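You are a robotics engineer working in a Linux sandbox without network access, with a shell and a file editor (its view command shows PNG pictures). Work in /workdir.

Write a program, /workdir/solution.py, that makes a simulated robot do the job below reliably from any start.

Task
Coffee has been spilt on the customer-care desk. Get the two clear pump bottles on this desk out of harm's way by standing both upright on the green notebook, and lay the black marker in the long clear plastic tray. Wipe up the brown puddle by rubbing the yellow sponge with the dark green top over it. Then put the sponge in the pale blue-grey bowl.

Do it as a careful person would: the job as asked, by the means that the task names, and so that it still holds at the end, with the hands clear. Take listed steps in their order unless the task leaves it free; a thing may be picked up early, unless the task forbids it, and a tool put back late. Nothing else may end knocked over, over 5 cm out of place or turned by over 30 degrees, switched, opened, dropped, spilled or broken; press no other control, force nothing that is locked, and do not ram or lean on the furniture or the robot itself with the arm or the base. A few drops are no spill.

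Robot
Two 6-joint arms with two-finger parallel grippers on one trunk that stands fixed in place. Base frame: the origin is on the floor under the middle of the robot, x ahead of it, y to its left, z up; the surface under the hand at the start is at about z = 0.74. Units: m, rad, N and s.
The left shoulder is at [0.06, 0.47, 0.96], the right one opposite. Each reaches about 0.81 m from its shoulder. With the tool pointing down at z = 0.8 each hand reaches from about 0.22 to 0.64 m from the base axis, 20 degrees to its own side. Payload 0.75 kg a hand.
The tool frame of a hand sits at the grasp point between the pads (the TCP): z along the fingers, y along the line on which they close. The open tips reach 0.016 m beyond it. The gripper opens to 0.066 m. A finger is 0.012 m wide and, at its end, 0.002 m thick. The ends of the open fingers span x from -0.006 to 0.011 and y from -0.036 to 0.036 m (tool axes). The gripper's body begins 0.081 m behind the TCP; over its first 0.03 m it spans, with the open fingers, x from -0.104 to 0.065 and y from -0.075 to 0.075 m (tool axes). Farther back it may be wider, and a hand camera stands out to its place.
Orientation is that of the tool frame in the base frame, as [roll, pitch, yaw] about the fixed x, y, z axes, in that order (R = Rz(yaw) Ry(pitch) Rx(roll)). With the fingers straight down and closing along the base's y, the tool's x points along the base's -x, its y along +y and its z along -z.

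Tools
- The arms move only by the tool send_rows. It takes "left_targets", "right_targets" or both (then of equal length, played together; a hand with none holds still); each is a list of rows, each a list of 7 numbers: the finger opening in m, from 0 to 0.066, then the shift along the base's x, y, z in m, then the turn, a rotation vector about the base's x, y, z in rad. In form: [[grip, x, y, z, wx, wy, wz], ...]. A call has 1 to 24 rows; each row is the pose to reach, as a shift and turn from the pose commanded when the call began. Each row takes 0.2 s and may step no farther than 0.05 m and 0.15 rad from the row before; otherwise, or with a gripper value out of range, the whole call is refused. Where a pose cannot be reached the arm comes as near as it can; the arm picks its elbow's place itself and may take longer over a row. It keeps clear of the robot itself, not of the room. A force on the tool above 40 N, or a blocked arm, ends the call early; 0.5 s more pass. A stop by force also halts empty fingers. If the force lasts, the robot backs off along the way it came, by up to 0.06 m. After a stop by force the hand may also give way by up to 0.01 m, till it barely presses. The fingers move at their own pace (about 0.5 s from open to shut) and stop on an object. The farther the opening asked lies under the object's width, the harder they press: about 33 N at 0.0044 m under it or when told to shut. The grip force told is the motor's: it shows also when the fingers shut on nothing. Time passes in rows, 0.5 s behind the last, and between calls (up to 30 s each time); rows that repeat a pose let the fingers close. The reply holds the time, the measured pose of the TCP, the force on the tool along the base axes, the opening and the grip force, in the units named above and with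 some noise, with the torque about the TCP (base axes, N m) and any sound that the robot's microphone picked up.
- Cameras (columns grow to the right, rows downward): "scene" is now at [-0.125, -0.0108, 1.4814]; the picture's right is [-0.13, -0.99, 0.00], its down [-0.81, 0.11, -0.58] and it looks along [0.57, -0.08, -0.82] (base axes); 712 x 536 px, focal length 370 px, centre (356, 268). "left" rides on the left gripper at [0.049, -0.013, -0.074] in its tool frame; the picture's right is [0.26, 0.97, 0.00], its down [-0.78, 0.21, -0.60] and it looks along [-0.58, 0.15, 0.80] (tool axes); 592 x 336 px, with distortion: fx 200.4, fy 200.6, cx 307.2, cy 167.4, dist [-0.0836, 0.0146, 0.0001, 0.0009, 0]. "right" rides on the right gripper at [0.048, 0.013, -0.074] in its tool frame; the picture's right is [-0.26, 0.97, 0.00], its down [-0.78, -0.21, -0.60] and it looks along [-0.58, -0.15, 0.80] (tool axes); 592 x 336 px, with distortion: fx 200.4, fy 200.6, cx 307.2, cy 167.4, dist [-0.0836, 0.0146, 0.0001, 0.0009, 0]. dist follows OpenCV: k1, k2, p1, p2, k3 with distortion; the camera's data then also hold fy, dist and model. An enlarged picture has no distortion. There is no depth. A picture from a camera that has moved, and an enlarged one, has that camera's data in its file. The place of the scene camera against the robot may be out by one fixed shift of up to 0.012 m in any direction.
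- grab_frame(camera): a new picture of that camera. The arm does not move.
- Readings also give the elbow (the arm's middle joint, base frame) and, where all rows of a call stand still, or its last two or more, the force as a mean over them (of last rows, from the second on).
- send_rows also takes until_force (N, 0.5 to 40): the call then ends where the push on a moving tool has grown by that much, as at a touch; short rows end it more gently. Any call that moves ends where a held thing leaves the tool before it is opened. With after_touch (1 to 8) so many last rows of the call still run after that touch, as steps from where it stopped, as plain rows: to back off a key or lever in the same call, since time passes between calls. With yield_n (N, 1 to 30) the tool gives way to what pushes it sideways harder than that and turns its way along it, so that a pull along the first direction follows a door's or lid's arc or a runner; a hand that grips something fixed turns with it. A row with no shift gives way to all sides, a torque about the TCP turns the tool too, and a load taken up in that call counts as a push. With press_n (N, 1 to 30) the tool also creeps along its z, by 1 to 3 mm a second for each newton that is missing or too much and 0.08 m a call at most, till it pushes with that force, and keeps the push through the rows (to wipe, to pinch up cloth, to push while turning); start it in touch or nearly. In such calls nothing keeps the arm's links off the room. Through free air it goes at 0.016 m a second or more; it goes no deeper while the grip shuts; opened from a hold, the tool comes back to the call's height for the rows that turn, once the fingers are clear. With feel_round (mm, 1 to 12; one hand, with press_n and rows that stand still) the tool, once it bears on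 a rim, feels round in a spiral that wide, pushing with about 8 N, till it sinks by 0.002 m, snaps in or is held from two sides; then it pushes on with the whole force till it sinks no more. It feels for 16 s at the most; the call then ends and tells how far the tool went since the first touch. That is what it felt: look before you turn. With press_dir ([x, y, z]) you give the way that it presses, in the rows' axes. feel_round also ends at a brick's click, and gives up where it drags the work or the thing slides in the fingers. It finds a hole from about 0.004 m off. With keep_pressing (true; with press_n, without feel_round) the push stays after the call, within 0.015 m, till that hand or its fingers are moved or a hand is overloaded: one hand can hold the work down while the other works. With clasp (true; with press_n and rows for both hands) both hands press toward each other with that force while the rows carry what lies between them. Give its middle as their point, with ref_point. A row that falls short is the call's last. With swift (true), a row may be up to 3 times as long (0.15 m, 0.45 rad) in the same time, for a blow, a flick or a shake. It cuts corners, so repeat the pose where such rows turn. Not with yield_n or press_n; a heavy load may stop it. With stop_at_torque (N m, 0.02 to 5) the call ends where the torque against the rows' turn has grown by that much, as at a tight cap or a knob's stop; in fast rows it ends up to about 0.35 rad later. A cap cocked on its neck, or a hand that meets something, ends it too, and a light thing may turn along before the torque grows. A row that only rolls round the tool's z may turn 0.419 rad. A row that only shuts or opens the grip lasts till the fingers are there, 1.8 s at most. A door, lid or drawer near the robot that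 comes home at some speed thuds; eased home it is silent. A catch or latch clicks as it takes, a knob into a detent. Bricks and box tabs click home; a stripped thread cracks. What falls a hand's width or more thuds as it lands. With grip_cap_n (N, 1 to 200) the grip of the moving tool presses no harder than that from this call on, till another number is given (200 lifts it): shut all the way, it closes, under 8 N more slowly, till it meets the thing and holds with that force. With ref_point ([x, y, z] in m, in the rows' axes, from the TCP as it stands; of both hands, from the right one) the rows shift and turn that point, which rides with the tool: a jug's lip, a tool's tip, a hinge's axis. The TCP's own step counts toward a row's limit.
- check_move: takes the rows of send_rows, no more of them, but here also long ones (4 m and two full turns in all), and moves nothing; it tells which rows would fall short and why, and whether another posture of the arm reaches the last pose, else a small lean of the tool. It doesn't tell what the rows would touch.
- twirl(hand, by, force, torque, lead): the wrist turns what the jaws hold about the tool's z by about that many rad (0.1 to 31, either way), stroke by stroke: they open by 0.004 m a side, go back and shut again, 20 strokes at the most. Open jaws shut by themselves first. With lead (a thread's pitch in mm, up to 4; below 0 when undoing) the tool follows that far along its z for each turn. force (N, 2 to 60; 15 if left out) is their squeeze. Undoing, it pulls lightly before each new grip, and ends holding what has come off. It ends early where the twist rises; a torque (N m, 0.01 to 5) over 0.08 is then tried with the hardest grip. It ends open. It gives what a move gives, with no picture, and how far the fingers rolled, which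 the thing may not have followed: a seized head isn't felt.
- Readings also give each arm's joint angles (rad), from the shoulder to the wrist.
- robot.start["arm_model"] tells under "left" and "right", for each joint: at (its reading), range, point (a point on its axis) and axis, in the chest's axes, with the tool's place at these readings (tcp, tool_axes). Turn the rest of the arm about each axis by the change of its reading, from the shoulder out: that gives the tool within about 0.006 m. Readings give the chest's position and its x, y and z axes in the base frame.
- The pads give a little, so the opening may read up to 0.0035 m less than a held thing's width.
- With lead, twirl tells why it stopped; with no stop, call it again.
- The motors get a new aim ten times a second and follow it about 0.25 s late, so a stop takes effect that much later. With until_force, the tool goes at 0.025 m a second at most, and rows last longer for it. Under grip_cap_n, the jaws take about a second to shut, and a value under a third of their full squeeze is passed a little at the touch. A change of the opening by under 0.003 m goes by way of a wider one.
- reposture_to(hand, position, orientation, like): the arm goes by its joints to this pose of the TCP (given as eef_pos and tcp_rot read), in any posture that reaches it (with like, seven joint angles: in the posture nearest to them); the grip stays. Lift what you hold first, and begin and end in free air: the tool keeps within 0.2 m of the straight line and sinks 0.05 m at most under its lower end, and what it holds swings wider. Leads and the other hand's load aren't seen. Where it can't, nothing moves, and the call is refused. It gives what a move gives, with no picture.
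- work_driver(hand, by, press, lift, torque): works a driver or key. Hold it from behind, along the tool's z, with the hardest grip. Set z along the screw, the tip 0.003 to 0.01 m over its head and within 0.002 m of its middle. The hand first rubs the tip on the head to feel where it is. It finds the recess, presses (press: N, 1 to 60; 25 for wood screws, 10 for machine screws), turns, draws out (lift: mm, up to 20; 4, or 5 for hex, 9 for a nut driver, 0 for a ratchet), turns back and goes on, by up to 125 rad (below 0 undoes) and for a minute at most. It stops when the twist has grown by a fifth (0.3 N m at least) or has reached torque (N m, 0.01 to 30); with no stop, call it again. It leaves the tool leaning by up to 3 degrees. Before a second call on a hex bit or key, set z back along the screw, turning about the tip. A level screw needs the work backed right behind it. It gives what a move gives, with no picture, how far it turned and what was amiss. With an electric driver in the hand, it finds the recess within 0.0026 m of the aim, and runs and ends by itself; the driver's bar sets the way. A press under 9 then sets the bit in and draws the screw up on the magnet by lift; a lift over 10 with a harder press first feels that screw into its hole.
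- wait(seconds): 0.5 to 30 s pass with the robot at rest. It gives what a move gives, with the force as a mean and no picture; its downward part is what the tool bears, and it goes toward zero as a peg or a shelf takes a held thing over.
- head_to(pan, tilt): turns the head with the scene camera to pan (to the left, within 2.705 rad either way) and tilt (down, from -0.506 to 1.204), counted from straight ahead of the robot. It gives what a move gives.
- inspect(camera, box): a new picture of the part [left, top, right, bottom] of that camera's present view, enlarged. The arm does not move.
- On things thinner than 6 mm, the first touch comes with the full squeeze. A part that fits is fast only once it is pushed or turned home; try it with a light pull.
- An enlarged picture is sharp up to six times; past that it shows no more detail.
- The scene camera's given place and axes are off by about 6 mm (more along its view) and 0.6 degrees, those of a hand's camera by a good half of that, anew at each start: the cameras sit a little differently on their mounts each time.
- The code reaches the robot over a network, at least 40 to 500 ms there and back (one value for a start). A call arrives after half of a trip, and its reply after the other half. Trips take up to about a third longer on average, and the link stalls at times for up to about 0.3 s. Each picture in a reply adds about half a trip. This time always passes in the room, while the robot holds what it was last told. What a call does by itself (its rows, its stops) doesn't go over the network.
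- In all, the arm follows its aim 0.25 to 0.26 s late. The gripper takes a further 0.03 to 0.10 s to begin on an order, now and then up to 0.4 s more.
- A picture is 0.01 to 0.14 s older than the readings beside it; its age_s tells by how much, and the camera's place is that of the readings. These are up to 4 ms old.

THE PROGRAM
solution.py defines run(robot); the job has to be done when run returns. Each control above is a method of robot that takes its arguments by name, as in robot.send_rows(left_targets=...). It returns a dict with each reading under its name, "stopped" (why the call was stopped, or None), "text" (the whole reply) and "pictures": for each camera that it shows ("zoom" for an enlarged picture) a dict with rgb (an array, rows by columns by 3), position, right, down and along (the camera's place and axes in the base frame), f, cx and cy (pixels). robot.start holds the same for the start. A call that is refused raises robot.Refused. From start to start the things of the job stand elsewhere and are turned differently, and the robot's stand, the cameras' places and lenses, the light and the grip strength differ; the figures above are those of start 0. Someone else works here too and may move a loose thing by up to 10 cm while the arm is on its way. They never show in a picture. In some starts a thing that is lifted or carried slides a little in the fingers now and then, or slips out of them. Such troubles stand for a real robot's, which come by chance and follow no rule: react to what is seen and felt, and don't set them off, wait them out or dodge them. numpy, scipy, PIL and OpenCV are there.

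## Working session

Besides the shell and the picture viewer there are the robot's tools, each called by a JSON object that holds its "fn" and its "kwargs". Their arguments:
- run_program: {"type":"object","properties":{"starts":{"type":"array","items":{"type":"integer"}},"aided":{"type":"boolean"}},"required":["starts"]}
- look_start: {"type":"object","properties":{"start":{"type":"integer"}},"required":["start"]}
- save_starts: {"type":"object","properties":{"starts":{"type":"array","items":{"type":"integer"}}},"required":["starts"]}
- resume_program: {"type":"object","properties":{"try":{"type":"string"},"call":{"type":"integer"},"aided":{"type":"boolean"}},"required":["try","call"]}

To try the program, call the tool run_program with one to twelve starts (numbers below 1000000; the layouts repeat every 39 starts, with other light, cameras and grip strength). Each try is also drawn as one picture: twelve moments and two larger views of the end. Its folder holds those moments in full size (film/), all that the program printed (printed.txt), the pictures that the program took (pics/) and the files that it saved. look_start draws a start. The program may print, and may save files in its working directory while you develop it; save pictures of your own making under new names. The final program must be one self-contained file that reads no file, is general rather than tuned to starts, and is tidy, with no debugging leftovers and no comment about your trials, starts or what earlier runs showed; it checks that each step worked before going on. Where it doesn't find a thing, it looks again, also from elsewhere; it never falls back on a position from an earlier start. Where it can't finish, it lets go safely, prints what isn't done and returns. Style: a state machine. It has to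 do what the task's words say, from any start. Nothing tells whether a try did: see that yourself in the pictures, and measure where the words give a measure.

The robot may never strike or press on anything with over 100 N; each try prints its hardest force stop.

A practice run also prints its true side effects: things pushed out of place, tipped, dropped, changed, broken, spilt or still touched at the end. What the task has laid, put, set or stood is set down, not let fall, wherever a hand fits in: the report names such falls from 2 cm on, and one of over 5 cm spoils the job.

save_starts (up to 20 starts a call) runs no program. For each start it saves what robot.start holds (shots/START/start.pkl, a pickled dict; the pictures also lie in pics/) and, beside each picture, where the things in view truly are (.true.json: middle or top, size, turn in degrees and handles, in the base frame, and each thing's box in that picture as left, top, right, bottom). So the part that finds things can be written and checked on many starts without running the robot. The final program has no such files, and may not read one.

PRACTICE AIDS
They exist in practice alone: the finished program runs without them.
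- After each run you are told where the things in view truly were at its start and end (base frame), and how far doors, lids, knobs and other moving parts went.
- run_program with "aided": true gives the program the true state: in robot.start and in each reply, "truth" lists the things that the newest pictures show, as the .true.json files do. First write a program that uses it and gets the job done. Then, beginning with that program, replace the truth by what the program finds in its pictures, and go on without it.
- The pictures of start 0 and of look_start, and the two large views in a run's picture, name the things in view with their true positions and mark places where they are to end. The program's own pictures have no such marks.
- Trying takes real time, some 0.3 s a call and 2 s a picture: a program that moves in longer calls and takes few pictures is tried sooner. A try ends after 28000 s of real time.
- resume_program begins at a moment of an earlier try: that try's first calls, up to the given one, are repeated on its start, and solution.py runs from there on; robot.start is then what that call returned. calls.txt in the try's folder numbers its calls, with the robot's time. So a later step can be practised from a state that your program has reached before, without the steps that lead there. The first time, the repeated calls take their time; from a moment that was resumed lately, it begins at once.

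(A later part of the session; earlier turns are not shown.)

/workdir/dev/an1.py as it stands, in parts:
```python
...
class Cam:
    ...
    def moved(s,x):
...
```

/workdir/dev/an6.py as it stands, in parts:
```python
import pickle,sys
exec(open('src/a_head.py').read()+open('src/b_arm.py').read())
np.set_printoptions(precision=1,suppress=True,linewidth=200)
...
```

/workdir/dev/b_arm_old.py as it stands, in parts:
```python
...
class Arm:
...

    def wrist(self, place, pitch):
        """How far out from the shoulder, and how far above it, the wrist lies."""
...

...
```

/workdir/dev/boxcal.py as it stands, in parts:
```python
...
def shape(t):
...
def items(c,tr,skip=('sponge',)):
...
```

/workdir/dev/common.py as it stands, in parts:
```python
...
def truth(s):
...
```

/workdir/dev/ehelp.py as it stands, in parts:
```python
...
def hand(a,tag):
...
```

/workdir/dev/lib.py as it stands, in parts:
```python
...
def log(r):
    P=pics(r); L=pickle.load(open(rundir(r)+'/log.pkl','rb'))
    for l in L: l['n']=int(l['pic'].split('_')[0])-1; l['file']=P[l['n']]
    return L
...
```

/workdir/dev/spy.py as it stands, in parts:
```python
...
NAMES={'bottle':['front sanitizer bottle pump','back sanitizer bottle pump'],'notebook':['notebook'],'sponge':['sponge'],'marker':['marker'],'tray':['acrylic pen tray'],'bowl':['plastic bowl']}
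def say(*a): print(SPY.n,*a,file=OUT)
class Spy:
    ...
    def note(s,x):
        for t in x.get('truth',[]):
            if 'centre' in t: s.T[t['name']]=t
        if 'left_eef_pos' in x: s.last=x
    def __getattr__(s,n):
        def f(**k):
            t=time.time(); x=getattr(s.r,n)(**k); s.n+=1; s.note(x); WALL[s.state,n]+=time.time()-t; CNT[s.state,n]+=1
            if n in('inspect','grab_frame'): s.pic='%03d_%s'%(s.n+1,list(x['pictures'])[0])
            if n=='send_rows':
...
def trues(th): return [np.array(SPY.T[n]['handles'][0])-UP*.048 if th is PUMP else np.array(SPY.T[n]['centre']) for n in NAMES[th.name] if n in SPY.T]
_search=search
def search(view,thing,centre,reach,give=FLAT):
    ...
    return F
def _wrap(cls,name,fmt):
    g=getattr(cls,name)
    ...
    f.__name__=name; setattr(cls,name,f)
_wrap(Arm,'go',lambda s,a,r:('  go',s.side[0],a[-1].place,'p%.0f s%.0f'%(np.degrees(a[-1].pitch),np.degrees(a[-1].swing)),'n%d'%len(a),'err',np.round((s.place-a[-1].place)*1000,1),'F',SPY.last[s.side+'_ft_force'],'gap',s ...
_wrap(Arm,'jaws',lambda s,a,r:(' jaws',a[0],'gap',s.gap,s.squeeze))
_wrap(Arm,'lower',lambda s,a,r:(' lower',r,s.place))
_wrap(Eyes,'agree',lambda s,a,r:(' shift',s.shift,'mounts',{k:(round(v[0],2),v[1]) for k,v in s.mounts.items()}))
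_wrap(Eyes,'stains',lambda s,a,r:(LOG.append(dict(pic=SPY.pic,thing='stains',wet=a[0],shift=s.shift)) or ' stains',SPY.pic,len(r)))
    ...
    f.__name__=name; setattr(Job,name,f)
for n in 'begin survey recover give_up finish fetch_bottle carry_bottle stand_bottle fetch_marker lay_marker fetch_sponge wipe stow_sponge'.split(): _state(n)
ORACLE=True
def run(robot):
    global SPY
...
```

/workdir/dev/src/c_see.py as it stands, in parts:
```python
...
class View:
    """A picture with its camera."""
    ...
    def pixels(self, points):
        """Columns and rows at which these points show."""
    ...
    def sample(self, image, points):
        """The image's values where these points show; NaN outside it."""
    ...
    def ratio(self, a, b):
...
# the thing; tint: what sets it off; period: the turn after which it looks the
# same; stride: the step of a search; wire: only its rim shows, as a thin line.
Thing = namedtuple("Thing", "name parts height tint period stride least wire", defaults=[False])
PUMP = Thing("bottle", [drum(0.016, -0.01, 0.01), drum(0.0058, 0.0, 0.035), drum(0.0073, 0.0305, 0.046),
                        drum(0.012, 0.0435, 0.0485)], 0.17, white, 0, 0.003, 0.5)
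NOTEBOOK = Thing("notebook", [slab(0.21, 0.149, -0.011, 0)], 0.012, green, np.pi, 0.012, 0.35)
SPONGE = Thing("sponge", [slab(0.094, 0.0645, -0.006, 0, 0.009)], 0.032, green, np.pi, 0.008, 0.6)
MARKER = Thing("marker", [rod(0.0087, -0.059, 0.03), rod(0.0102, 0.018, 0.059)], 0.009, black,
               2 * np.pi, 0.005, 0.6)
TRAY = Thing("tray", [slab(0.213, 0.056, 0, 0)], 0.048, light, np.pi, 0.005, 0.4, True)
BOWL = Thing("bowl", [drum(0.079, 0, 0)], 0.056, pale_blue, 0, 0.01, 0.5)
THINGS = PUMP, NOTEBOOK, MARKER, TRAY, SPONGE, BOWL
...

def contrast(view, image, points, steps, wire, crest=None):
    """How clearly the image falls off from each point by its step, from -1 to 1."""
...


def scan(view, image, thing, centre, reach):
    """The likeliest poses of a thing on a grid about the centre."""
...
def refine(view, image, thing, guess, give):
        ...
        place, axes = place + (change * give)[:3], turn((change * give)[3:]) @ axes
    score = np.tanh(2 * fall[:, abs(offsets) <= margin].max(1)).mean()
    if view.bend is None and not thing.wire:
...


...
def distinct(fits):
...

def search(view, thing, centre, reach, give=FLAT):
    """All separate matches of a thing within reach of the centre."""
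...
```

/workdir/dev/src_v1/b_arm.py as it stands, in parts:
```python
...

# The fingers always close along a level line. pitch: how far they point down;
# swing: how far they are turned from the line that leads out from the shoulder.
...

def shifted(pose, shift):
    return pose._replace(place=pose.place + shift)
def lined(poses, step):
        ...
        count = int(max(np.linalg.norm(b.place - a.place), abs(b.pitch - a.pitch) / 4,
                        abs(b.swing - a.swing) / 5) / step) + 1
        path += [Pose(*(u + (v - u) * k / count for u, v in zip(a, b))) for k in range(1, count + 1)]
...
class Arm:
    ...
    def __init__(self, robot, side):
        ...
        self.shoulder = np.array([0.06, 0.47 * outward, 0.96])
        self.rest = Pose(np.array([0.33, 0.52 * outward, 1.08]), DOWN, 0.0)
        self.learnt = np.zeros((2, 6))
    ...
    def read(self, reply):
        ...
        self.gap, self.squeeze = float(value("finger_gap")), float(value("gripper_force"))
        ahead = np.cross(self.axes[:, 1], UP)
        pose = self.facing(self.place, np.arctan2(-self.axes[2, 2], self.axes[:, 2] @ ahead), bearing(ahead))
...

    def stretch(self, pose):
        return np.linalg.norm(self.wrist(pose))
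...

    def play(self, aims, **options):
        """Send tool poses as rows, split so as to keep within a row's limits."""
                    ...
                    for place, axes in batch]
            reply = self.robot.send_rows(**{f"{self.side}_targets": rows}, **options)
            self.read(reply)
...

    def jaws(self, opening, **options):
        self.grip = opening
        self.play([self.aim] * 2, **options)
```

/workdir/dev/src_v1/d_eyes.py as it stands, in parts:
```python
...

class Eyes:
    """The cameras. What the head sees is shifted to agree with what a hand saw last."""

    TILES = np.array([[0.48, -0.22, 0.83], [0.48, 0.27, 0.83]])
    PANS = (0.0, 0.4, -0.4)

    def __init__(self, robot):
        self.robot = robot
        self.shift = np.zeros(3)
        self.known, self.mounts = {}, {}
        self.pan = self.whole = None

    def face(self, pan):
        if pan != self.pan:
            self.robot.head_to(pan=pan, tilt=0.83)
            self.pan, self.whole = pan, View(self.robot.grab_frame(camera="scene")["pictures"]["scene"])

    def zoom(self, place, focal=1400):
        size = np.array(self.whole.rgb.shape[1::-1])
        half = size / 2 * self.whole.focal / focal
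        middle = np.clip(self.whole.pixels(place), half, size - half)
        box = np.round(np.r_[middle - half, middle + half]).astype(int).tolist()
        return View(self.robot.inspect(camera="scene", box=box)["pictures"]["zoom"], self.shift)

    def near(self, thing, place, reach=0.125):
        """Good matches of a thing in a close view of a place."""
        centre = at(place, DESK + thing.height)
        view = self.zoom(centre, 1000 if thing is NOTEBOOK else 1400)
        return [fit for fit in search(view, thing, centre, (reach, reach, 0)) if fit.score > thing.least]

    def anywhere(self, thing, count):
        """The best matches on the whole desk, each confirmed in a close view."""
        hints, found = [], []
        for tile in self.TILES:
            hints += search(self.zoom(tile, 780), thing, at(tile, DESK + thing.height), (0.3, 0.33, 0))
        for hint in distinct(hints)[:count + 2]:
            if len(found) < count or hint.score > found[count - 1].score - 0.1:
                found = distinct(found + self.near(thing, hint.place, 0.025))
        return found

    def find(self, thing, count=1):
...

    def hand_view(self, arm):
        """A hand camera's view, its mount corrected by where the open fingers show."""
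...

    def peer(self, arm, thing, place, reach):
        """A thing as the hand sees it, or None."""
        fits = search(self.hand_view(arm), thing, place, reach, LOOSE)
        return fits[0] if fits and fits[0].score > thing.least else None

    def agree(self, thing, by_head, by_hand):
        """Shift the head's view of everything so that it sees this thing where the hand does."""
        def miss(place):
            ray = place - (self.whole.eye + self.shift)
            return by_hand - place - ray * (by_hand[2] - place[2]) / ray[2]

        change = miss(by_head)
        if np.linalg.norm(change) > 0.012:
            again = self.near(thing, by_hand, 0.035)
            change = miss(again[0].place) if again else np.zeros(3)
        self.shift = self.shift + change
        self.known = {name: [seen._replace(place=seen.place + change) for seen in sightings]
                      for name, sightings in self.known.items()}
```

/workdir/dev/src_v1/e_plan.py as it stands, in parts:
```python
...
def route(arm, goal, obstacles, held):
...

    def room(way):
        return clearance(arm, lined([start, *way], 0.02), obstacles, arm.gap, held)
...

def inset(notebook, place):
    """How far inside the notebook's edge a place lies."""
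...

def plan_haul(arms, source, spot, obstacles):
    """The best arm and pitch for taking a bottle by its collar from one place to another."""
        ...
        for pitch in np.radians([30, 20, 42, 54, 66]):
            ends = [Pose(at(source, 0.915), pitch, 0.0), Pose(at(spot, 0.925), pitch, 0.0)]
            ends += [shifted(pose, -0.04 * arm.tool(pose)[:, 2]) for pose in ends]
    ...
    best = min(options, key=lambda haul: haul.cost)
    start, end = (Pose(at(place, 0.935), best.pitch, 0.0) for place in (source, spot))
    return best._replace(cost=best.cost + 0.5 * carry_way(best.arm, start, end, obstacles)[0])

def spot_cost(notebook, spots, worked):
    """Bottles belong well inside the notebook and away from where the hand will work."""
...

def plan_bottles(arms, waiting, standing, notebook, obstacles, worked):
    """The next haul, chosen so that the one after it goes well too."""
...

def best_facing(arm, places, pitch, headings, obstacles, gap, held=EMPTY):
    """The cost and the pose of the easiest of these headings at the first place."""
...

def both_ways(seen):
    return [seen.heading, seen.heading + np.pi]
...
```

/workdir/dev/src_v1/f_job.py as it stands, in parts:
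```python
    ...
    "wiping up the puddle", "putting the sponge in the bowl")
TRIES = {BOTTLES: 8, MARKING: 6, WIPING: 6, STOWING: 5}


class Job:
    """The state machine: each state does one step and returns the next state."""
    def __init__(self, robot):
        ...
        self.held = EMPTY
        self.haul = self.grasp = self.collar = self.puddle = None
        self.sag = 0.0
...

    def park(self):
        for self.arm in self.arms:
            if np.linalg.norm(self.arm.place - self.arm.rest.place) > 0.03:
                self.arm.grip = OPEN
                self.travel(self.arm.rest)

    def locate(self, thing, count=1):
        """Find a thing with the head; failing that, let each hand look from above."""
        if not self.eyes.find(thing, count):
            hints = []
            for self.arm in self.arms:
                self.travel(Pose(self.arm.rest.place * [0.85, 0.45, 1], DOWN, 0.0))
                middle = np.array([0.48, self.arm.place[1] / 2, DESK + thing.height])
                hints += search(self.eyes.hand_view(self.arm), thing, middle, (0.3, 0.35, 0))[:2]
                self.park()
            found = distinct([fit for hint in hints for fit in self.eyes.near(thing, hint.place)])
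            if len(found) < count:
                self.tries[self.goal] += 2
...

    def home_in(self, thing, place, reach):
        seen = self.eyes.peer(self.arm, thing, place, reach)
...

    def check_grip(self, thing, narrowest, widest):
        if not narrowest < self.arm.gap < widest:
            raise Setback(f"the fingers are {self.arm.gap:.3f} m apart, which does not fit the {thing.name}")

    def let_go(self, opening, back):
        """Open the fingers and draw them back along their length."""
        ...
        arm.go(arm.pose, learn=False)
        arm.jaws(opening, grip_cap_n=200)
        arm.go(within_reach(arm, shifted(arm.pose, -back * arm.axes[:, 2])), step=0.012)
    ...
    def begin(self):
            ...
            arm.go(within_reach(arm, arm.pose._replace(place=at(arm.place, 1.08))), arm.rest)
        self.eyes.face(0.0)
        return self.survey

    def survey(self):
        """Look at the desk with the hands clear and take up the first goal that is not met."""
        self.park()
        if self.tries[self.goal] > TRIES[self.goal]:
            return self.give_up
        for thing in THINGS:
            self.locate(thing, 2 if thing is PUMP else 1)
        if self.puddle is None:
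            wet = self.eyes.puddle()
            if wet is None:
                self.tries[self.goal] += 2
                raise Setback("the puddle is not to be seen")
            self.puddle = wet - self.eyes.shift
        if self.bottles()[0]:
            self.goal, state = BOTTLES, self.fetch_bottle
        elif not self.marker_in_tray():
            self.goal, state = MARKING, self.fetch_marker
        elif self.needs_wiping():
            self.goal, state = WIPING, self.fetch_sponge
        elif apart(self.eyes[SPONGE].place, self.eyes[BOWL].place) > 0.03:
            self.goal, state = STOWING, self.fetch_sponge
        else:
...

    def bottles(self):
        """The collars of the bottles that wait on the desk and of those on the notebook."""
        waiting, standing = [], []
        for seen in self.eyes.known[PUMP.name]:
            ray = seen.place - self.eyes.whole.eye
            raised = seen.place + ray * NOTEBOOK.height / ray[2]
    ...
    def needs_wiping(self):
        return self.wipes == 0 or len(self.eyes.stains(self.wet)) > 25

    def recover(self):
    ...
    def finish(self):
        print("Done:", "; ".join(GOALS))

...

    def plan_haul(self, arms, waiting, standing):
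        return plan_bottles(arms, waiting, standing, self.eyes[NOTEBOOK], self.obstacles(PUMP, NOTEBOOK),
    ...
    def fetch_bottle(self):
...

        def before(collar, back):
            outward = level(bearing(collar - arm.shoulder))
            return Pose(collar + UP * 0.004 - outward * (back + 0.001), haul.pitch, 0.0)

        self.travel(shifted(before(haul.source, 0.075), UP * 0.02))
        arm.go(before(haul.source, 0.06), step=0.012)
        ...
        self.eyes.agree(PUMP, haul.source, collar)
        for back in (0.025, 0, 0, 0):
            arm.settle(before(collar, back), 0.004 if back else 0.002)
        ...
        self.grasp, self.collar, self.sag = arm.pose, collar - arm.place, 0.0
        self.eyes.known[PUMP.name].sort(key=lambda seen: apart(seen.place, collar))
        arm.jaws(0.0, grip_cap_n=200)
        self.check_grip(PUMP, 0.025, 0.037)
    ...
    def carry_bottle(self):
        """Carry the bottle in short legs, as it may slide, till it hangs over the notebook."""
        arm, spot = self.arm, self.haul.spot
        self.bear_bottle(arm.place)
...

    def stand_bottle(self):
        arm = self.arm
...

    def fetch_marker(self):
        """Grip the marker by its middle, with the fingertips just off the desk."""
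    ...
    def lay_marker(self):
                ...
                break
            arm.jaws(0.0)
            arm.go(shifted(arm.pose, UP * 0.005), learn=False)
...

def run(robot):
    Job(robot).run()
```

```bash
cd /workdir/dev; cat > ed.py <<'E'
class Ed:
    def __init__(s,p): s.p='/workdir/dev/'+p; s.s=open(s.p).read()
    def rep(s,a,b):
        assert s.s.count(a)==1,(s.s.count(a),a)
        s.s=s.s.replace(a,b); open(s.p,'w').write(s.s)
    def between(s,a,b,new):
        assert s.s.count(a)==1,(s.s.count(a),a)
        i=s.s.index(a); j=s.s.index(b,i+len(a)) if b else len(s.s)
        s.s=s.s[:i]+new+s.s[j:]; open(s.p,'w').write(s.s)
E
python - <<'E'
from ed import Ed
e=Ed('src/b_arm.py')
e.between('# The fingers always close','def shifted','''# pitch: how far the fingers point down; swing: how far their heading is turned from
# the line that leads out from the shoulder; roll: how far they lean to the side.
Pose = namedtuple("Pose", "place pitch swing roll", defaults=[0.0, 0.0])


''')
e.rep('''abs(b.swing - a.swing) / 5) / step) + 1''','''abs(b.swing - a.swing) / 5, abs(b.roll - a.roll) / 4) / step) + 1''')
e.between('''        ahead = np.cross(self.axes[:, 1], UP)''','''    def stretch''','''        ahead, roll = unit(np.cross(self.axes[:, 1], UP)), np.arcsin(self.axes[2, 1])
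        pitch = np.arctan2(-self.axes[:, 0] @ ahead, self.axes[:, 2] @ ahead)
        pose = self.facing(self.place, pitch, bearing(ahead), roll if abs(roll) > 0.1 else 0.0)
        straight = pose.pitch < 1.0 and abs(pose.swing) < 0.1
        self.pose = pose._replace(swing=0.0) if straight else pose

    def facing(self, place, pitch, heading, roll=0.0):
        return Pose(place, pitch, wrap(heading - bearing(place - self.shoulder)), roll)

    def heading(self, pose):
        return bearing(pose.place - self.shoulder) + pose.swing

    def tool(self, pose):
        return turn(UP * self.heading(pose)) @ turn([pose.roll, 0, 0]) @ turn([0, pose.pitch, 0]) @ self.TOOL

    def wrist(self, pose):
        """The wrist's place from the shoulder."""
        return pose.place - self.HAND * self.tool(pose)[:, 2] - self.shoulder

''')
e=Ed('src/c_see.py')
e.between('''    score = np.tanh(2 * fall[:, abs''','FLAT = ','''    return Sighting(place, axes, np.tanh(2 * fall[:, abs(offsets) <= margin].max(1)).mean())


def vetted(view, image, thing, fit):
    """A match, scored down as far as its outline is not filled out or stands out from nothing."""
    if thing.wire:
        return fit
    points, outward = (a @ fit.axes.T for a in outline(thing.parts, (view.eye - fit.place) @ fit.axes, 120))
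    inner, outer = (view.sample(image, fit.place + points + outward * thing.stride * k) for k in (-1.2, 1.5))
    filled = (inner > np.fmax(outer + 0.1, 0.25)).sum() / max(np.isfinite(inner).sum(), 1)
    return fit._replace(score=fit.score * filled)


''')
e.between('def search(','','''def search(view, thing, centre, reach):
    """All separate matches of a thing on the desk, within reach of the centre."""
    image = thing.tint(view)
    guesses = scan(view, image, thing, at(centre, DESK + thing.height), (reach, reach, 0))
    return distinct(vetted(view, image, thing, refine(view, image, thing, guess, FLAT)) for guess in guesses)


def close_up(view, thing, centre, reach):
    """The best match of a thing near the camera, at any height and tilt, or None."""
    image = thing.tint(view)
    fits = [refine(view, image, thing, guess, LOOSE) for guess in scan(view, image, thing, centre, reach)]
    return max((fit for fit in fits if fit.score > 0.4), key=lambda fit: fit.score, default=None)


''')
e.rep('0.17, white, 0, 0.003, 0.5)','0.17, white, 0, 0.003, 0.4)')
e.rep('green, np.pi, 0.012, 0.35)','green, np.pi, 0.012, 0.22)')
e.rep('green, np.pi, 0.008, 0.6)','green, np.pi, 0.008, 0.42)')
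e.rep('2 * np.pi, 0.005, 0.6)','2 * np.pi, 0.005, 0.45)')
e.rep('light, np.pi, 0.005, 0.4, True)','light, np.pi, 0.005, 0.6, True)')
e.rep('pale_blue, 0, 0.01, 0.5)','pale_blue, 0, 0.01, 0.25)')
e.rep('''# same; stride: the step of a search; wire: only its rim shows, as a thin line.''','''# same; stride: the step of a search; least: the lowest score of a true match;
# wire: only its rim shows, as a thin line.''')
e.between('def contrast(','def scan(','''def contrast(view, image, points, steps, wire):
    """How far the image falls off across each point by its step; of a wire, to both sides."""
    inner, outer = view.sample(image, points - steps), view.sample(image, points + steps)
    if wire:
        inner, outer = view.sample(image, points), np.maximum(inner, outer)
    return np.nan_to_num(inner - outer)


''')
e=Ed('src/d_eyes.py')
e.between('''class Eyes:''','''    def hand_view''','''class Eyes:
    """The cameras. What the head sees is shifted to agree with what a hand saw last."""

    TILES = np.array([[0.48, -0.22, 0.83], [0.48, 0.27, 0.83]])

    def __init__(self, robot):
        self.robot = robot
        self.shift = np.zeros(3)
        self.known, self.mounts = {}, {}
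        self.pan = self.whole = self.tiles = None

    def __getitem__(self, thing):
        return self.known[thing.name][0]

    def zoom(self, place, focal=1100):
        size = np.array(self.whole.rgb.shape[1::-1])
        half = size / 2 * self.whole.focal / focal
        middle = np.clip(self.whole.pixels(place), half, size - half)
        box = np.round(np.r_[middle - half, middle + half]).astype(int).tolist()
        return View(self.robot.inspect(camera="scene", box=box)["pictures"]["zoom"], self.shift)

    def look(self, pan):
        """Turn the head and take two enlarged views that cover the desk."""
        if pan != self.pan:
            self.robot.head_to(pan=pan, tilt=0.83)
            self.pan, self.whole = pan, View(self.robot.grab_frame(camera="scene")["pictures"]["scene"])
        self.tiles = [(self.zoom(tile, 780), tile) for tile in self.TILES @ turn(UP * pan).T]

    def find(self, thing, tiles):
        """Search these views for a thing, first where it was; tell whether it is found."""
        count = 2 if thing is PUMP else 1
        found = distinct(fit for seen in self.known.get(thing.name, []) for view, _ in tiles
                         for fit in search(view, thing, seen.place, 0.012) if fit.score > 0.78)
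        if len(found) < count:
            found = distinct(found + [fit for view, tile in tiles for fit in search(view, thing, tile, 0.32)
                                      if fit.score > thing.least])
        if len(found) >= count:
            self.known[thing.name] = found[:count]
        return len(found) >= count

    def glance(self, thing, which=0):
        """Where a thing is now: where it was, unless it shows clearly better close by."""
        before = self.known[thing.name][which]
        view = self.zoom(before.place)
        image = thing.tint(view)
        stays = vetted(view, image, thing, refine(view, image, thing, before, FLAT / 100)).score
        for seen in search(view, thing, before.place, 0.125)[:1]:
            if seen.score > max(stays + 0.12, 0.6 * thing.least):
                half_turns = round(wrap(seen.heading - before.heading) / np.pi)
                self.known[thing.name][which] = seen._replace(axes=turn(UP * np.pi * half_turns) @ seen.axes)
        return self.known[thing.name][which]

    def puddle(self):
        patches = [puddle_in(view, tile, 0.3) for view, tile in self.tiles]
        return max((patch for patch in patches if patch is not None), key=len, default=None)

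    def stains(self, wet):
        """The desk points, at and round a puddle's place, that are still browner than the desk."""
        view, grid = self.zoom(wet.mean(0)), desk_grid(wet.mean(0), 0.1, 0.002)
        tint, warm = (view.sample(cv2.GaussianBlur(view.ratio(0, k), (0, 0), 1.5), grid) for k in (2, 1))
        stained = (KDTree(wet).query(grid)[0] < 0.025) & (tint > 0.15) & (warm > 0.25 * tint)
        return grid[cv2.morphologyEx(np.uint8(stained), cv2.MORPH_OPEN, np.ones((2, 2))) > 0]

''')
e.between('''    def peer(''','','''    def peer(self, arm, thing, place, reach):
        return close_up(self.hand_view(arm), thing, place, reach)

    def agree(self, thing, by_hand):
        """Shift the head's view of everything so that it sees this thing where the hand does."""
        def miss(seen):
            ray = seen.place - (self.whole.eye + self.shift)
            return by_hand - seen.place - ray * (by_hand[2] - seen.place[2]) / ray[2]

        change = miss(self[thing])
        if np.linalg.norm(change) > 0.012:
            change = miss(self.glance(thing))
        self.shift = self.shift + change
        self.known = {name: [seen._replace(place=seen.place + change) for seen in sightings]
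                      for name, sightings in self.known.items()}


''')
e=Ed('src/e_plan.py')
e.between('''    def room(way):''','def inset','''    def room(poses):
        return clearance(arm, poses, obstacles, arm.gap, held)

    ways = [[raised(start, z), raised(goal, z)] for z in (DESK, 0.8, 0.825, 0.85, 0.9, 1.02)]
    enough = min(0.016, room(ways[3]) - 0.002)
    return max(ways, key=lambda way: min(room([way[0], *lined(way, 0.02)]), enough)) + [goal]


''')
e.between('def best_facing','def both_ways','''def best_facing(arm, pitch, stage):
    """The cost and the pose, at the stage's first place, of the easiest way to face."""
    options = []
    for heading in stage.headings:
        for roll in stage.rolls:
            poses = [arm.facing(place, pitch, heading, roll) for place in stage.places]
            cost = strain(arm, poses, stage.obstacles, stage.gap, stage.held)
            options.append((cost + 0.2 * abs(poses[0].swing) + 25 * abs(roll), poses[0]))
    return min(options, key=lambda option: option[0])


def plan_grasp(arms, stages):
    """The arm, and its pose in the first stage, that suit all stages best."""
    options = []
    for arm in arms:
        for lean in np.radians([0, 10, 20, 30]):
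            plans = [best_facing(arm, DOWN - lean, stage) for stage in stages]
            options.append((sum(cost for cost, _ in plans) + (lean / 0.25) ** 2, arm, plans[0][1]))
    return min(options, key=lambda option: option[0])


def plan_strokes(arm, middle, wet, obstacles):
    """Zigzag strokes that cover the wet points, cut short where they would touch something."""
    heading = arm.heading(middle)
    axes = turn(UP * heading)
    along, across, _ = ((wet - middle.place) @ axes).T
    strokes = []
    for lane in np.linspace(across.min(), across.max(), 5):
        covered = along[abs(across - lane) < abs(across - lane).min() + 0.02]
        half = max(np.ptp(covered) / 2 - 0.012, 0.025)
        for end in (covered.min() + covered.max()) / 2 + np.array([half, -half]):
            for share in np.linspace(1, 0, 11):
                pose = arm.facing(middle.place + share * axes @ [end, lane, 0], middle.pitch, heading)
                if arm.stretch(pose) < 0.58 and clearance(arm, [pose], obstacles, arm.gap, HELD_SPONGE) > 0.004:
                    break
            strokes.append(pose)
    return strokes


''')
e.rep('''def best_facing(''','''# A part of a job with a gripped thing: where the hand has to be, and how it may face there.
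Stage = namedtuple("Stage", "places headings obstacles gap held rolls", defaults=[EMPTY, (0.0,)])


def best_facing(''')
e.s=e.s.replace(', pitch, 0.0)',', pitch)').replace('best.pitch, 0.0)','best.pitch)'); e.rep('def both_ways','def both_ways')
E
grep -n "0\.0)" src/e_plan.py
```

```text
(no output)
```

```bash
cd /workdir/dev; python - <<'E'
from ed import Ed
e=Ed('src/e_plan.py')
e.between('def plan_haul(','def spot_cost','''def plan_haul(grips, source, spot, obstacles):
    """The best of these grips (arm, pitch) for taking a bottle by its collar to a spot."""
    options = []
    for arm, pitch in grips:
        ends = [Pose(at(source, 0.915), pitch), Pose(at(spot, 0.925), pitch)]
        ends += [shifted(pose, -0.04 * arm.tool(pose)[:, 2]) for pose in ends]
        cost = strain(arm, ends, obstacles, OPEN) + ((pitch - np.radians(30)) / 0.3) ** 2
        options.append(Haul(cost, arm, pitch, source, spot))
    best = min(options, key=lambda haul: haul.cost)
    start, end = (Pose(at(place, 0.935), best.pitch) for place in (source, spot))
    return best._replace(cost=best.cost + 0.5 * carry_way(best.arm, start, end, obstacles)[0])


''')
e.between('def plan_bottles(','# A part of a job','''def plan_bottles(arms, waiting, standing, notebook, obstacles, worked, grip=None):
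    """The next haul, chosen so that the one after it goes well too; grip: of a bottle in hand."""
    grips = [(arm, pitch) for arm in arms for pitch in np.radians([30, 20, 42, 54, 66])]
    now = [grip] if grip else grips
    grid = np.array([[x, y, 0] for x in np.arange(-5, 6) * 0.012 for y in np.arange(-3, 4) * 0.012])
    spots = notebook.place + grid @ notebook.axes.T
    costs = spot_cost(notebook, spots, worked)
    if len(waiting) == 1:
        costs = costs + lack(np.linalg.norm((spots - standing[0])[:, :2], axis=1), 0.1, 0.008)
        hauls = [(plan_haul(now, waiting[0], spots[k], with_bottles(obstacles, standing)), costs[k])
                 for k in np.argsort(costs)[:16]]
    else:
        pairs = costs + costs[:, None] + lack(np.linalg.norm(spots - spots[:, None], axis=2), 0.1, 0.008)
        hauls = []
        for i, j in zip(*np.unravel_index(np.argsort(pairs, None)[:30], pairs.shape)):
            for first, second in [waiting] if grip else [waiting, waiting[::-1]]:
                later = plan_haul(grips, second, spots[j], with_bottles(obstacles, [spots[i]]))
                hauls.append((plan_haul(now, first, spots[i], with_bottles(obstacles, [second])),
                              pairs[i, j] + min(later.cost, 40)))
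    return min(hauls, key=lambda option: option[0].cost + option[1])[0]


''')
e=Ed('src/f_job.py')
e.rep('''TRIES = {BOTTLES: 8, MARKING: 6, WIPING: 6, STOWING: 5}
''','''TRIES = {BOTTLES: 8, MARKING: 6, WIPING: 6, STOWING: 5}
MOST_WIPES = 5
SPONGE_GRIP = 0.038
''')
e.between('    def park(self):','    def home_in','''    def park(self):
        for arm in self.arms:
            if np.linalg.norm(arm.place - arm.rest.place) > 0.03:
                self.arm, arm.grip = arm, OPEN
                self.travel(arm.rest)

    def view_from_hands(self):
        """Views of the desk from above, for what the head cannot see."""
        tiles = []
        for arm in self.arms:
            self.arm = arm
            self.travel(Pose(arm.rest.place * [1.2, 0.45, 1], np.radians(50)))
            tiles.append((self.eyes.hand_view(arm), arm.place * [1.2, 0.6, 1]))
            self.park()
        return tiles

''')
e.between('    def check_grip','    def let_go','''    def check_grip(self, thing, narrowest, widest):
        if not narrowest < self.arm.gap < widest or self.arm.squeeze < 1:
            raise Setback(f"the fingers do not hold the {thing.name}")

''')
e.between('''        self.eyes.face(0.0)
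''','''        if self.bottles()[0]:''','''        return self.survey

    def survey(self):
        """Find everything with the hands clear, if need be from several places."""
        self.park()
        missing = THINGS
        for pan in (0.0, 0.35, -0.35):
            self.eyes.look(pan)
            missing = [thing for thing in missing if not self.eyes.find(thing, self.eyes.tiles)]
            if self.puddle is None and (wet := self.eyes.puddle()) is not None:
                self.puddle = wet - self.eyes.shift
            if not missing and self.puddle is not None:
                return self.decide
        tiles = self.view_from_hands()
        missing = [thing.name for thing in missing if not self.eyes.find(thing, tiles)]
        if missing or self.puddle is None:
            self.tries["setbacks"] += 4
            raise Setback(f"not to be seen: {', '.join(missing) or 'puddle'}")
        return self.decide

    def decide(self):
        """Take up the first goal that is not met."""
''')
e.rep('''        return self.wipes == 0 or len(self.eyes.stains(self.wet)) > 25
''','''        if self.wipes:
            self.stains = self.eyes.stains(self.wet) - self.eyes.shift
        return self.wipes == 0 or (len(self.stains) > 12 and self.wipes < MOST_WIPES)
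''')
e.rep('''        self.haul = self.grasp = self.collar = self.puddle = None''','''        self.grasp = self.collar = self.puddle = self.stains = None''')
e.rep('''        print("Done:", "; ".join(GOALS))''','''        print(f"Not done: {WIPING}" if len(self.stains) > 12 else "The job is done.")''')
e.between('    def plan_haul(self','        def before(','''    def plan_haul(self, waiting, standing, grip=None):
        return plan_bottles(self.arms, waiting, standing, self.eyes[NOTEBOOK], self.obstacles(PUMP, NOTEBOOK),
                            [self.wet.mean(0), self.eyes[SPONGE].place], grip)

    def fetch_bottle(self):
        """Close in on a bottle's collar, guided by the hand's camera, and grip it."""
        haul = self.plan_haul(*self.bottles())
        arm = self.arm = haul.arm
        self.eyes.known[PUMP.name].sort(key=lambda seen: apart(seen.place, haul.source))

''')
e.rep('haul.pitch, 0.0)','haul.pitch)')
e.between('        self.travel(shifted(before(haul.source, 0.075)','        for back in','''        self.travel(within_reach(arm, shifted(before(haul.source, 0.085), UP * 0.11)))
        if all(seen.score < 0.25 for seen in search(self.eyes.hand_view(arm), PUMP, haul.source, 0.042)):
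            raise Setback("the bottle is no longer there")
        arm.go(shifted(before(haul.source, 0.075), UP * 0.02))
        arm.go(before(haul.source, 0.06), step=0.012)
        collar = self.home_in(PUMP, haul.source, (0.036, 0.036, 0.021)).place
        self.eyes.agree(PUMP, collar)
''')
e.rep('''        self.eyes.known[PUMP.name].sort(key=lambda seen: apart(seen.place, collar))
''','')
e.between('''        arm, spot = self.arm, self.haul.spot''','''    def stand_bottle''','''        arm, aimed_at = self.arm, None
        self.bear_bottle(arm.place)
        self.eyes.glance(PUMP, 1)
        for _ in range(4):
            if self.eyes.glance(NOTEBOOK) is aimed_at:
                break
            aimed_at = self.eyes[NOTEBOOK]
            waiting, standing = self.bottles(skip=1)
            spot = self.plan_haul([arm.place] + waiting, standing, (arm, self.grasp.pitch)).spot
            start, end = (self.grasp._replace(place=at(place, arm.place[2])) for place in (arm.place, spot))
            _, way = carry_way(arm, start, end, with_bottles(self.obstacles(PUMP, NOTEBOOK), waiting + standing))
            for pose in lined(way, 0.045):
                self.bear_bottle(pose.place)
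        return self.stand_bottle

''')
e.rep('def bottles(self):','def bottles(self, skip=0):')
e.rep('''        for seen in self.eyes.known[PUMP.name]:
            ray''','''        for seen in self.eyes.known[PUMP.name][skip:]:
            ray''')
e.between('''    def fetch_marker(self):''','''def run(robot)''','''    def over_tray(self):
        tray = self.eyes[TRAY]
        return Stage([at(tray.place, 0.825)], both_ways(tray), self.obstacles(MARKER, TRAY), 0.02,
                     rolls=np.radians([0, 12, -12, 20, -20, 28, -28]))

    def fetch_marker(self):
        """Grip the marker by its middle, with the fingertips just off the desk."""
        marker = self.eyes[MARKER]
        pick = Stage([at(marker.place, z) for z in (0.76, 0.83)], both_ways(marker), self.obstacles(MARKER), 0.04)
        _, arm, pose = plan_grasp(self.arms, [pick, self.over_tray()])
        self.arm, arm.grip, heading = arm, 0.04, arm.heading(pose)
        self.travel(arm.facing(at(marker.place, 0.85) - 0.02 * level(heading), pose.pitch, heading))
        seen = self.home_in(MARKER, marker.place, (0.04, 0.04, 0))
        for height in (0.815, 0.79):
            heading += wrap(seen.heading - heading, np.pi)
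            arm.settle(arm.facing(at(seen.place, height), pose.pitch, heading), 0.004)
            seen = self.home_in(MARKER, seen.place, (0.015, 0.015, 0))
        self.eyes.agree(MARKER, at(seen.place, marker.place[2]))
        arm.lower(arm.facing(seen.place + UP * 0.02, pose.pitch, heading), 0.735, give=0.003)
        arm.go(shifted(arm.pose, UP * 0.0015), learn=False)
        self.grasp = arm.pose
        arm.jaws(0.0)
        self.check_grip(MARKER, 0.011, 0.025)
        self.held = HELD_MARKER
        return self.lay_marker

    def bring(self, thing, vessel, stage):
        """Take a held thing over a vessel, following the vessel if it is moved."""
        aimed_at = None
        for _ in range(4):
            if self.eyes.glance(vessel) is aimed_at:
                break
            aimed_at = self.eyes[vessel]
            _, pose = best_facing(self.arm, self.grasp.pitch, stage())
            self.travel(pose, thing)
        return pose

    def lay_marker(self):
        """Lower the marker as deep into the tray as the fingers can still open."""
        arm, desk = self.arm, self.grasp.place[2]
        arm.go(shifted(arm.pose, UP * 0.02), step=0.01)
        pose = self.bring(MARKER, TRAY, self.over_tray)
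        self.check_grip(MARKER, 0.011, 0.025)
        arm.settle(pose._replace(place=at(pose.place, desk + 0.055)))
        arm.lower(pose._replace(place=at(pose.place, desk + 0.038)), desk + 0.016 + 0.015 * abs(pose.roll))
        opening = arm.gap + 0.0055
        for _ in range(4):
            arm.jaws(opening)
            if arm.gap > opening - 0.0025 or arm.squeeze < 2:
                break
            arm.go(shifted(arm.pose, UP * 0.004), learn=False)
        self.eyes.known[MARKER.name] = [self.eyes[TRAY]]
        self.let_go(opening, 0.07)
        return self.survey

    # ------------------------------------------------------------ the sponge

    def over_puddle(self):
        places = [at(self.wet.mean(0) + 0.025 * level(way), 0.766) for way in ANY_WAY[::4]]
        return Stage(places, ANY_WAY, self.obstacles(SPONGE, NOTEBOOK), SPONGE_GRIP, HELD_SPONGE)

    def over_bowl(self):
        places = [at(self.eyes[BOWL].place, z) for z in (0.845, 0.772)]
        return Stage(places, ANY_WAY, self.obstacles(SPONGE, BOWL), OPEN)

    def fetch_sponge(self):
        """Centre the open fingers on the sponge, which only just fits between them, and grip it."""
        sponge = self.eyes[SPONGE]
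        pick = Stage([at(sponge.place, z) for z in (0.768, 0.83)], both_ways(sponge),
                     self.obstacles(SPONGE, NOTEBOOK), OPEN)
        _, arm, pose = plan_grasp(self.arms, [pick, self.over_bowl()] + [self.over_puddle()] * (self.goal == WIPING))
        self.arm, heading = arm, arm.heading(pose)
        self.travel(arm.facing(at(sponge.place, 0.86) - 0.01 * level(heading), pose.pitch, heading))
        seen = self.home_in(SPONGE, sponge.place, (0.04, 0.04, 0))
        for height in (0.045, 0.028, 0.028, 0.028):
            heading += wrap(seen.heading - heading, np.pi)
            arm.settle(arm.facing(seen.place + UP * height, pose.pitch, heading))
            seen = self.home_in(SPONGE, seen.place, (0.016, 0.016, 0))
            if height < 0.03 and abs((seen.place - arm.place) @ arm.axes[:, 1]) < 0.0012:
                break
        self.eyes.agree(SPONGE, at(seen.place, sponge.place[2]))
        arm.go(arm.facing(seen.place - UP * 0.004, pose.pitch, heading), step=0.005, learn=False)
        self.grasp = arm.pose
        arm.jaws(SPONGE_GRIP)
        self.check_grip(SPONGE, 0.03, 0.058)
        self.held = HELD_SPONGE
        arm.go(shifted(arm.pose, UP * 0.025), step=0.01)
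        return self.wipe if self.goal == WIPING else self.stow_sponge

    def wipe(self):
        """Press the sponge on the desk and rub it to and fro over all that is wet."""
        arm, desk = self.arm, self.grasp.place[2]
        wet = self.stains + self.eyes.shift if self.wipes else self.wet
        _, pose = best_facing(arm, self.grasp.pitch, self.over_puddle())
        middle = arm.facing(at(self.wet.mean(0), desk), pose.pitch, arm.heading(pose))
        strokes = plan_strokes(arm, middle, wet, self.obstacles(SPONGE))
        self.travel(shifted(strokes[0], UP * 0.025), SPONGE)
        arm.lower(shifted(strokes[0], UP * 0.012), desk - 0.018, give=0.003)
        press = UP * (arm.place[2] - 0.005 - desk)
        arm.go(*[shifted(pose, press) for pose in strokes], step=0.01, learn=False)
        arm.go(shifted(arm.pose, UP * 0.025), step=0.01, learn=False)
        self.wipes += 1
        return self.stow_sponge

    def stow_sponge(self):
        """Take the sponge over the bowl and, if the desk is clean, set it down inside."""
        desk = self.grasp.place[2]
        pose = self.bring(SPONGE, BOWL, self.over_bowl)
        self.eyes.hand_view(self.arm)
        if self.needs_wiping():
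            return self.wipe
        self.arm.lower(pose._replace(place=at(pose.place, desk + 0.02)), desk - 0.012, give=0.003)
        self.eyes.known[SPONGE.name] = [self.eyes[BOWL]]
        self.let_go(OPEN, 0.08)
        return self.survey


''')
e.rep("arm.jaws(opening, grip_cap_n=200)","arm.jaws(opening)")
e.rep("arm.jaws(0.0, grip_cap_n=200)","arm.jaws(0.0)")
e=Ed('src/b_arm.py')
e.rep('''    def jaws(self, opening, **options):
        self.grip = opening
        self.play([self.aim] * 2, **options)''','''    def jaws(self, opening):
        self.grip = opening
        self.play([self.aim] * 2)''')
e.rep('def play(self, aims, **options):','def play(self, aims):'); e.rep('''rows}, **options)''','''rows})''')
e.rep('1.08]), DOWN, 0.0)','1.08]), DOWN)')
e=Ed('spy.py')
e.between('_search=search','def _wrap','''def _note(view,thing,centre,reach,kind,F):
    tr=trues(thing)
    LOG.append(dict(pic=view.pic,eye=view.eye,thing=thing.name,centre=centre,reach=reach,kind=kind,T=dict(SPY.T),state=SPY.state,fits=[tuple(f) for f in F]))
    if SPY.state!='survey': say(' see',view.pic,thing.name,*_fits(thing,F))
def _fits(thing,F):
    tr=trues(thing)
    return ['%.2f'%f.score for f in F[:3]]+([F[0].place,'h%.0f'%np.degrees(F[0].heading),'tilt%.1f'%np.degrees(np.arccos(min(1,F[0].axes[2,2])))] if F else [])+([np.round(1000*min((F[0].place-t for t in tr),key=np.linalg.norm))] if F and tr else [])
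_search,_close,_vinit=search,close_up,View.__init__
def search(*a): F=_search(*a); _note(*a,'search',F); return F
def close_up(*a): f=_close(*a); _note(*a,'close',[f] if f else []); return f
def _vi(s,*a): _vinit(s,*a); s.pic=SPY.pic
View.__init__=_vi
''')
e.rep("s.pic='%03d_%s'%(s.n+1,","s.pic='%03d:%s'%(s.n,")
e.rep("'gap',s.gap))\n_wrap(Arm,'jaws'","'gap',s.gap,s.squeeze))\n_wrap(Eyes,'find',lambda s,a,r:(' find',a[0].name,r,*_fits(a[0],s.known.get(a[0].name,[]))))\n_wrap(Arm,'jaws'")
e.rep("begin survey recover","begin survey decide recover"); e.rep("ORACLE=True\n","")
e.rep("""            if 'centre' in t: s.T[t['name']]=t
""","""            if 'centre' in t:
                o=s.T.get(t['name'])
                if o and np.linalg.norm(np.subtract(o['centre'],t['centre']))>.008 and s.state not in {'front sanitizer bottle':'carry_bottle','back sanitizer bottle':'carry_bottle'}.get(t['name'],'-') and 'pump' not in t['name']: print(s.n,'MOVED',t['name'],o['centre'],t['centre'],t.get('tilt'),file=OUT)
                s.T[t['name']]=t
""")
e=Ed('lib.py')
e.rep("l['n']=int(l['pic'].split('_')[0])-1;","l['n']=int(l['pic'].split(':')[0]) if ':' in l['pic'] else int(l['pic'].split('_')[0])-1;")
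E
cat > t4.py <<'E'
from lib import *
class R: start=start(0); Refused=KeyError
for s in map(int,sys.argv[1:]) if len(sys.argv)>1 else range(39):
    J=Job(R); T=truth(s); tr=T.get('acrylic pen tray')
    if tr is None: continue
    S=lambda n,d=0:Sighting(np.array(T[n]['centre']),turn(UP*np.radians(T[n].get('yaw',0)+d)),1)
    pud=np.array(tr['centre'])+turn(UP*np.radians(tr['yaw']-180))@[.028,.3,0]; J.puddle=pud[None]
    k=np.array(T['sponge']['corners']); d=max(k[1]-k[0],k[2]-k[1],key=lambda d:np.hypot(*d[:2])); sp=S('sponge',np.degrees(bearing(d)))
    nb=S('notebook',90); bw=S('plastic bowl'); ty=S('acrylic pen tray'); mk=Sighting(S('marker').place,ty.axes@turn(UP*DOWN),1)
    B=[S(n).place for n in NAMES['bottle']]; J.eyes.known=dict(notebook=[nb],bowl=[bw],tray=[ty],marker=[mk],sponge=[sp])
    t=time.time(); h=J.plan_haul(B,[]); rest=[b for b in B if b is not h.source]; h2=J.plan_haul(rest,[h.spot])
    f=lambda h:'%s %2.0f c%4.1f in%.3f st%.3f'%(h.arm.side[0],np.degrees(h.pitch),h.cost,inset(nb,h.spot),max(h.arm.stretch(Pose(at(p,.93),h.pitch,0)) for p in (h.source,h.spot)))
    J.eyes.known['bottle']=[Sighting(p,np.eye(3),1) for p in (h.spot,h2.spot)]
    m=plan_grasp(J.arms,[Stage([at(mk.place,z) for z in (.76,.83)],both_ways(mk),J.obstacles(MARKER),.04),J.over_tray()]); ro=best_facing(m[1],m[2].pitch,J.over_tray())[1]
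    w=plan_grasp(J.arms,[Stage([at(sp.place,z) for z in (.768,.83)],both_ways(sp),J.obstacles(SPONGE,NOTEBOOK),OPEN),J.over_puddle(),J.over_bowl()])
    g=lambda m:'%s %2.0f sw%4.0f c%4.1f'%(m[1].side[0],np.degrees(m[2].pitch),np.degrees(m[2].swing),m[0])
    print(f'{s:2d}',f(h),'|',f(h2),'d%.3f'%apart(h.spot,h2.spot),'| mk',g(m),'r%.0f'%np.degrees(ro.roll),'| sp',g(w),'%.0fs'%(time.time()-t))
a=J.arms[1]
for p in (Pose(np.array([.4,0,.8]),1.2,.7,.3),Pose(np.array([.3,-.2,.9]),.5,0),Pose(np.array([.3,-.2,.8]),DOWN,-2,-.4)):
    pl,ax=a.forward(a.inverse(p)); a.read({'right_eef_pos':pl,'right_tcp_rot':Rotation.from_matrix(ax).as_euler('xyz'),'right_joint angles':0,'right_finger_gap':0,'right_gripper_force':0}); print(np.array(p[1:]),np.array(a.pose[1:]))
E
python t4.py 0 1 5 10 14 17 26 29 36; sh build.sh; python --version
```

```text
 0 l 30 c 0.0 in0.057 st0.502 | r 30 c 0.0 in0.057 st0.507 d0.096 | mk r 90 sw  66 c 0.3 r0 | sp r 80 sw 108 c 1.1 2s
 1 l 30 c 0.0 in0.057 st0.491 | r 30 c 0.1 in0.057 st0.519 d0.097 | mk r 90 sw  63 c 0.3 r0 | sp r 70 sw -56 c 4.0 2s
 5 r 30 c 0.0 in0.057 st0.506 | r 30 c 0.0 in0.057 st0.501 d0.099 | mk r 90 sw  63 c 0.3 r0 | sp r 90 sw -70 c 0.9 3s
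10 l 42 c 0.5 in0.057 st0.481 | r 30 c 0.1 in0.057 st0.555 d0.099 | mk r 90 sw  63 c 0.3 r0 | sp r 90 sw -96 c 0.4 3s
14 l 42 c 0.6 in0.057 st0.444 | l 42 c10.5 in0.051 st0.551 d0.099 | mk r 90 sw  56 c 0.3 r0 | sp r 70 sw  28 c 9.5 4s
17 l 30 c 1.3 in0.057 st0.556 | r 30 c 0.0 in0.057 st0.513 d0.099 | mk r 90 sw  74 c 0.3 r0 | sp r 80 sw  35 c 2.3 3s
26 l 30 c 0.4 in0.057 st0.450 | l 42 c 6.4 in0.057 st0.567 d0.099 | mk r 90 sw  56 c 0.3 r0 | sp l 60 sw -71 c 8.2 4s
29 l 66 c 7.1 in0.038 st0.278 | l 66 c13.0 in0.045 st0.462 d0.080 | mk l 80 sw -10 c18.4 r-28 | sp l 70 sw  98 c10.8 4s
36 l 42 c 1.1 in0.050 st0.379 | l 66 c 7.5 in0.057 st0.568 d0.103 | mk l 60 sw -43 c12.9 r-12 | sp l 90 sw  66 c 0.3 3s
[1.2 0.7 0.3] [1.2 0.7 0.3]
[0.5 0.  0. ] [0.5 0.  0. ]
[ 1.571 -2.    -0.4  ] [ 1.571 -2.    -0.4  ]
Python 3.13.15
```

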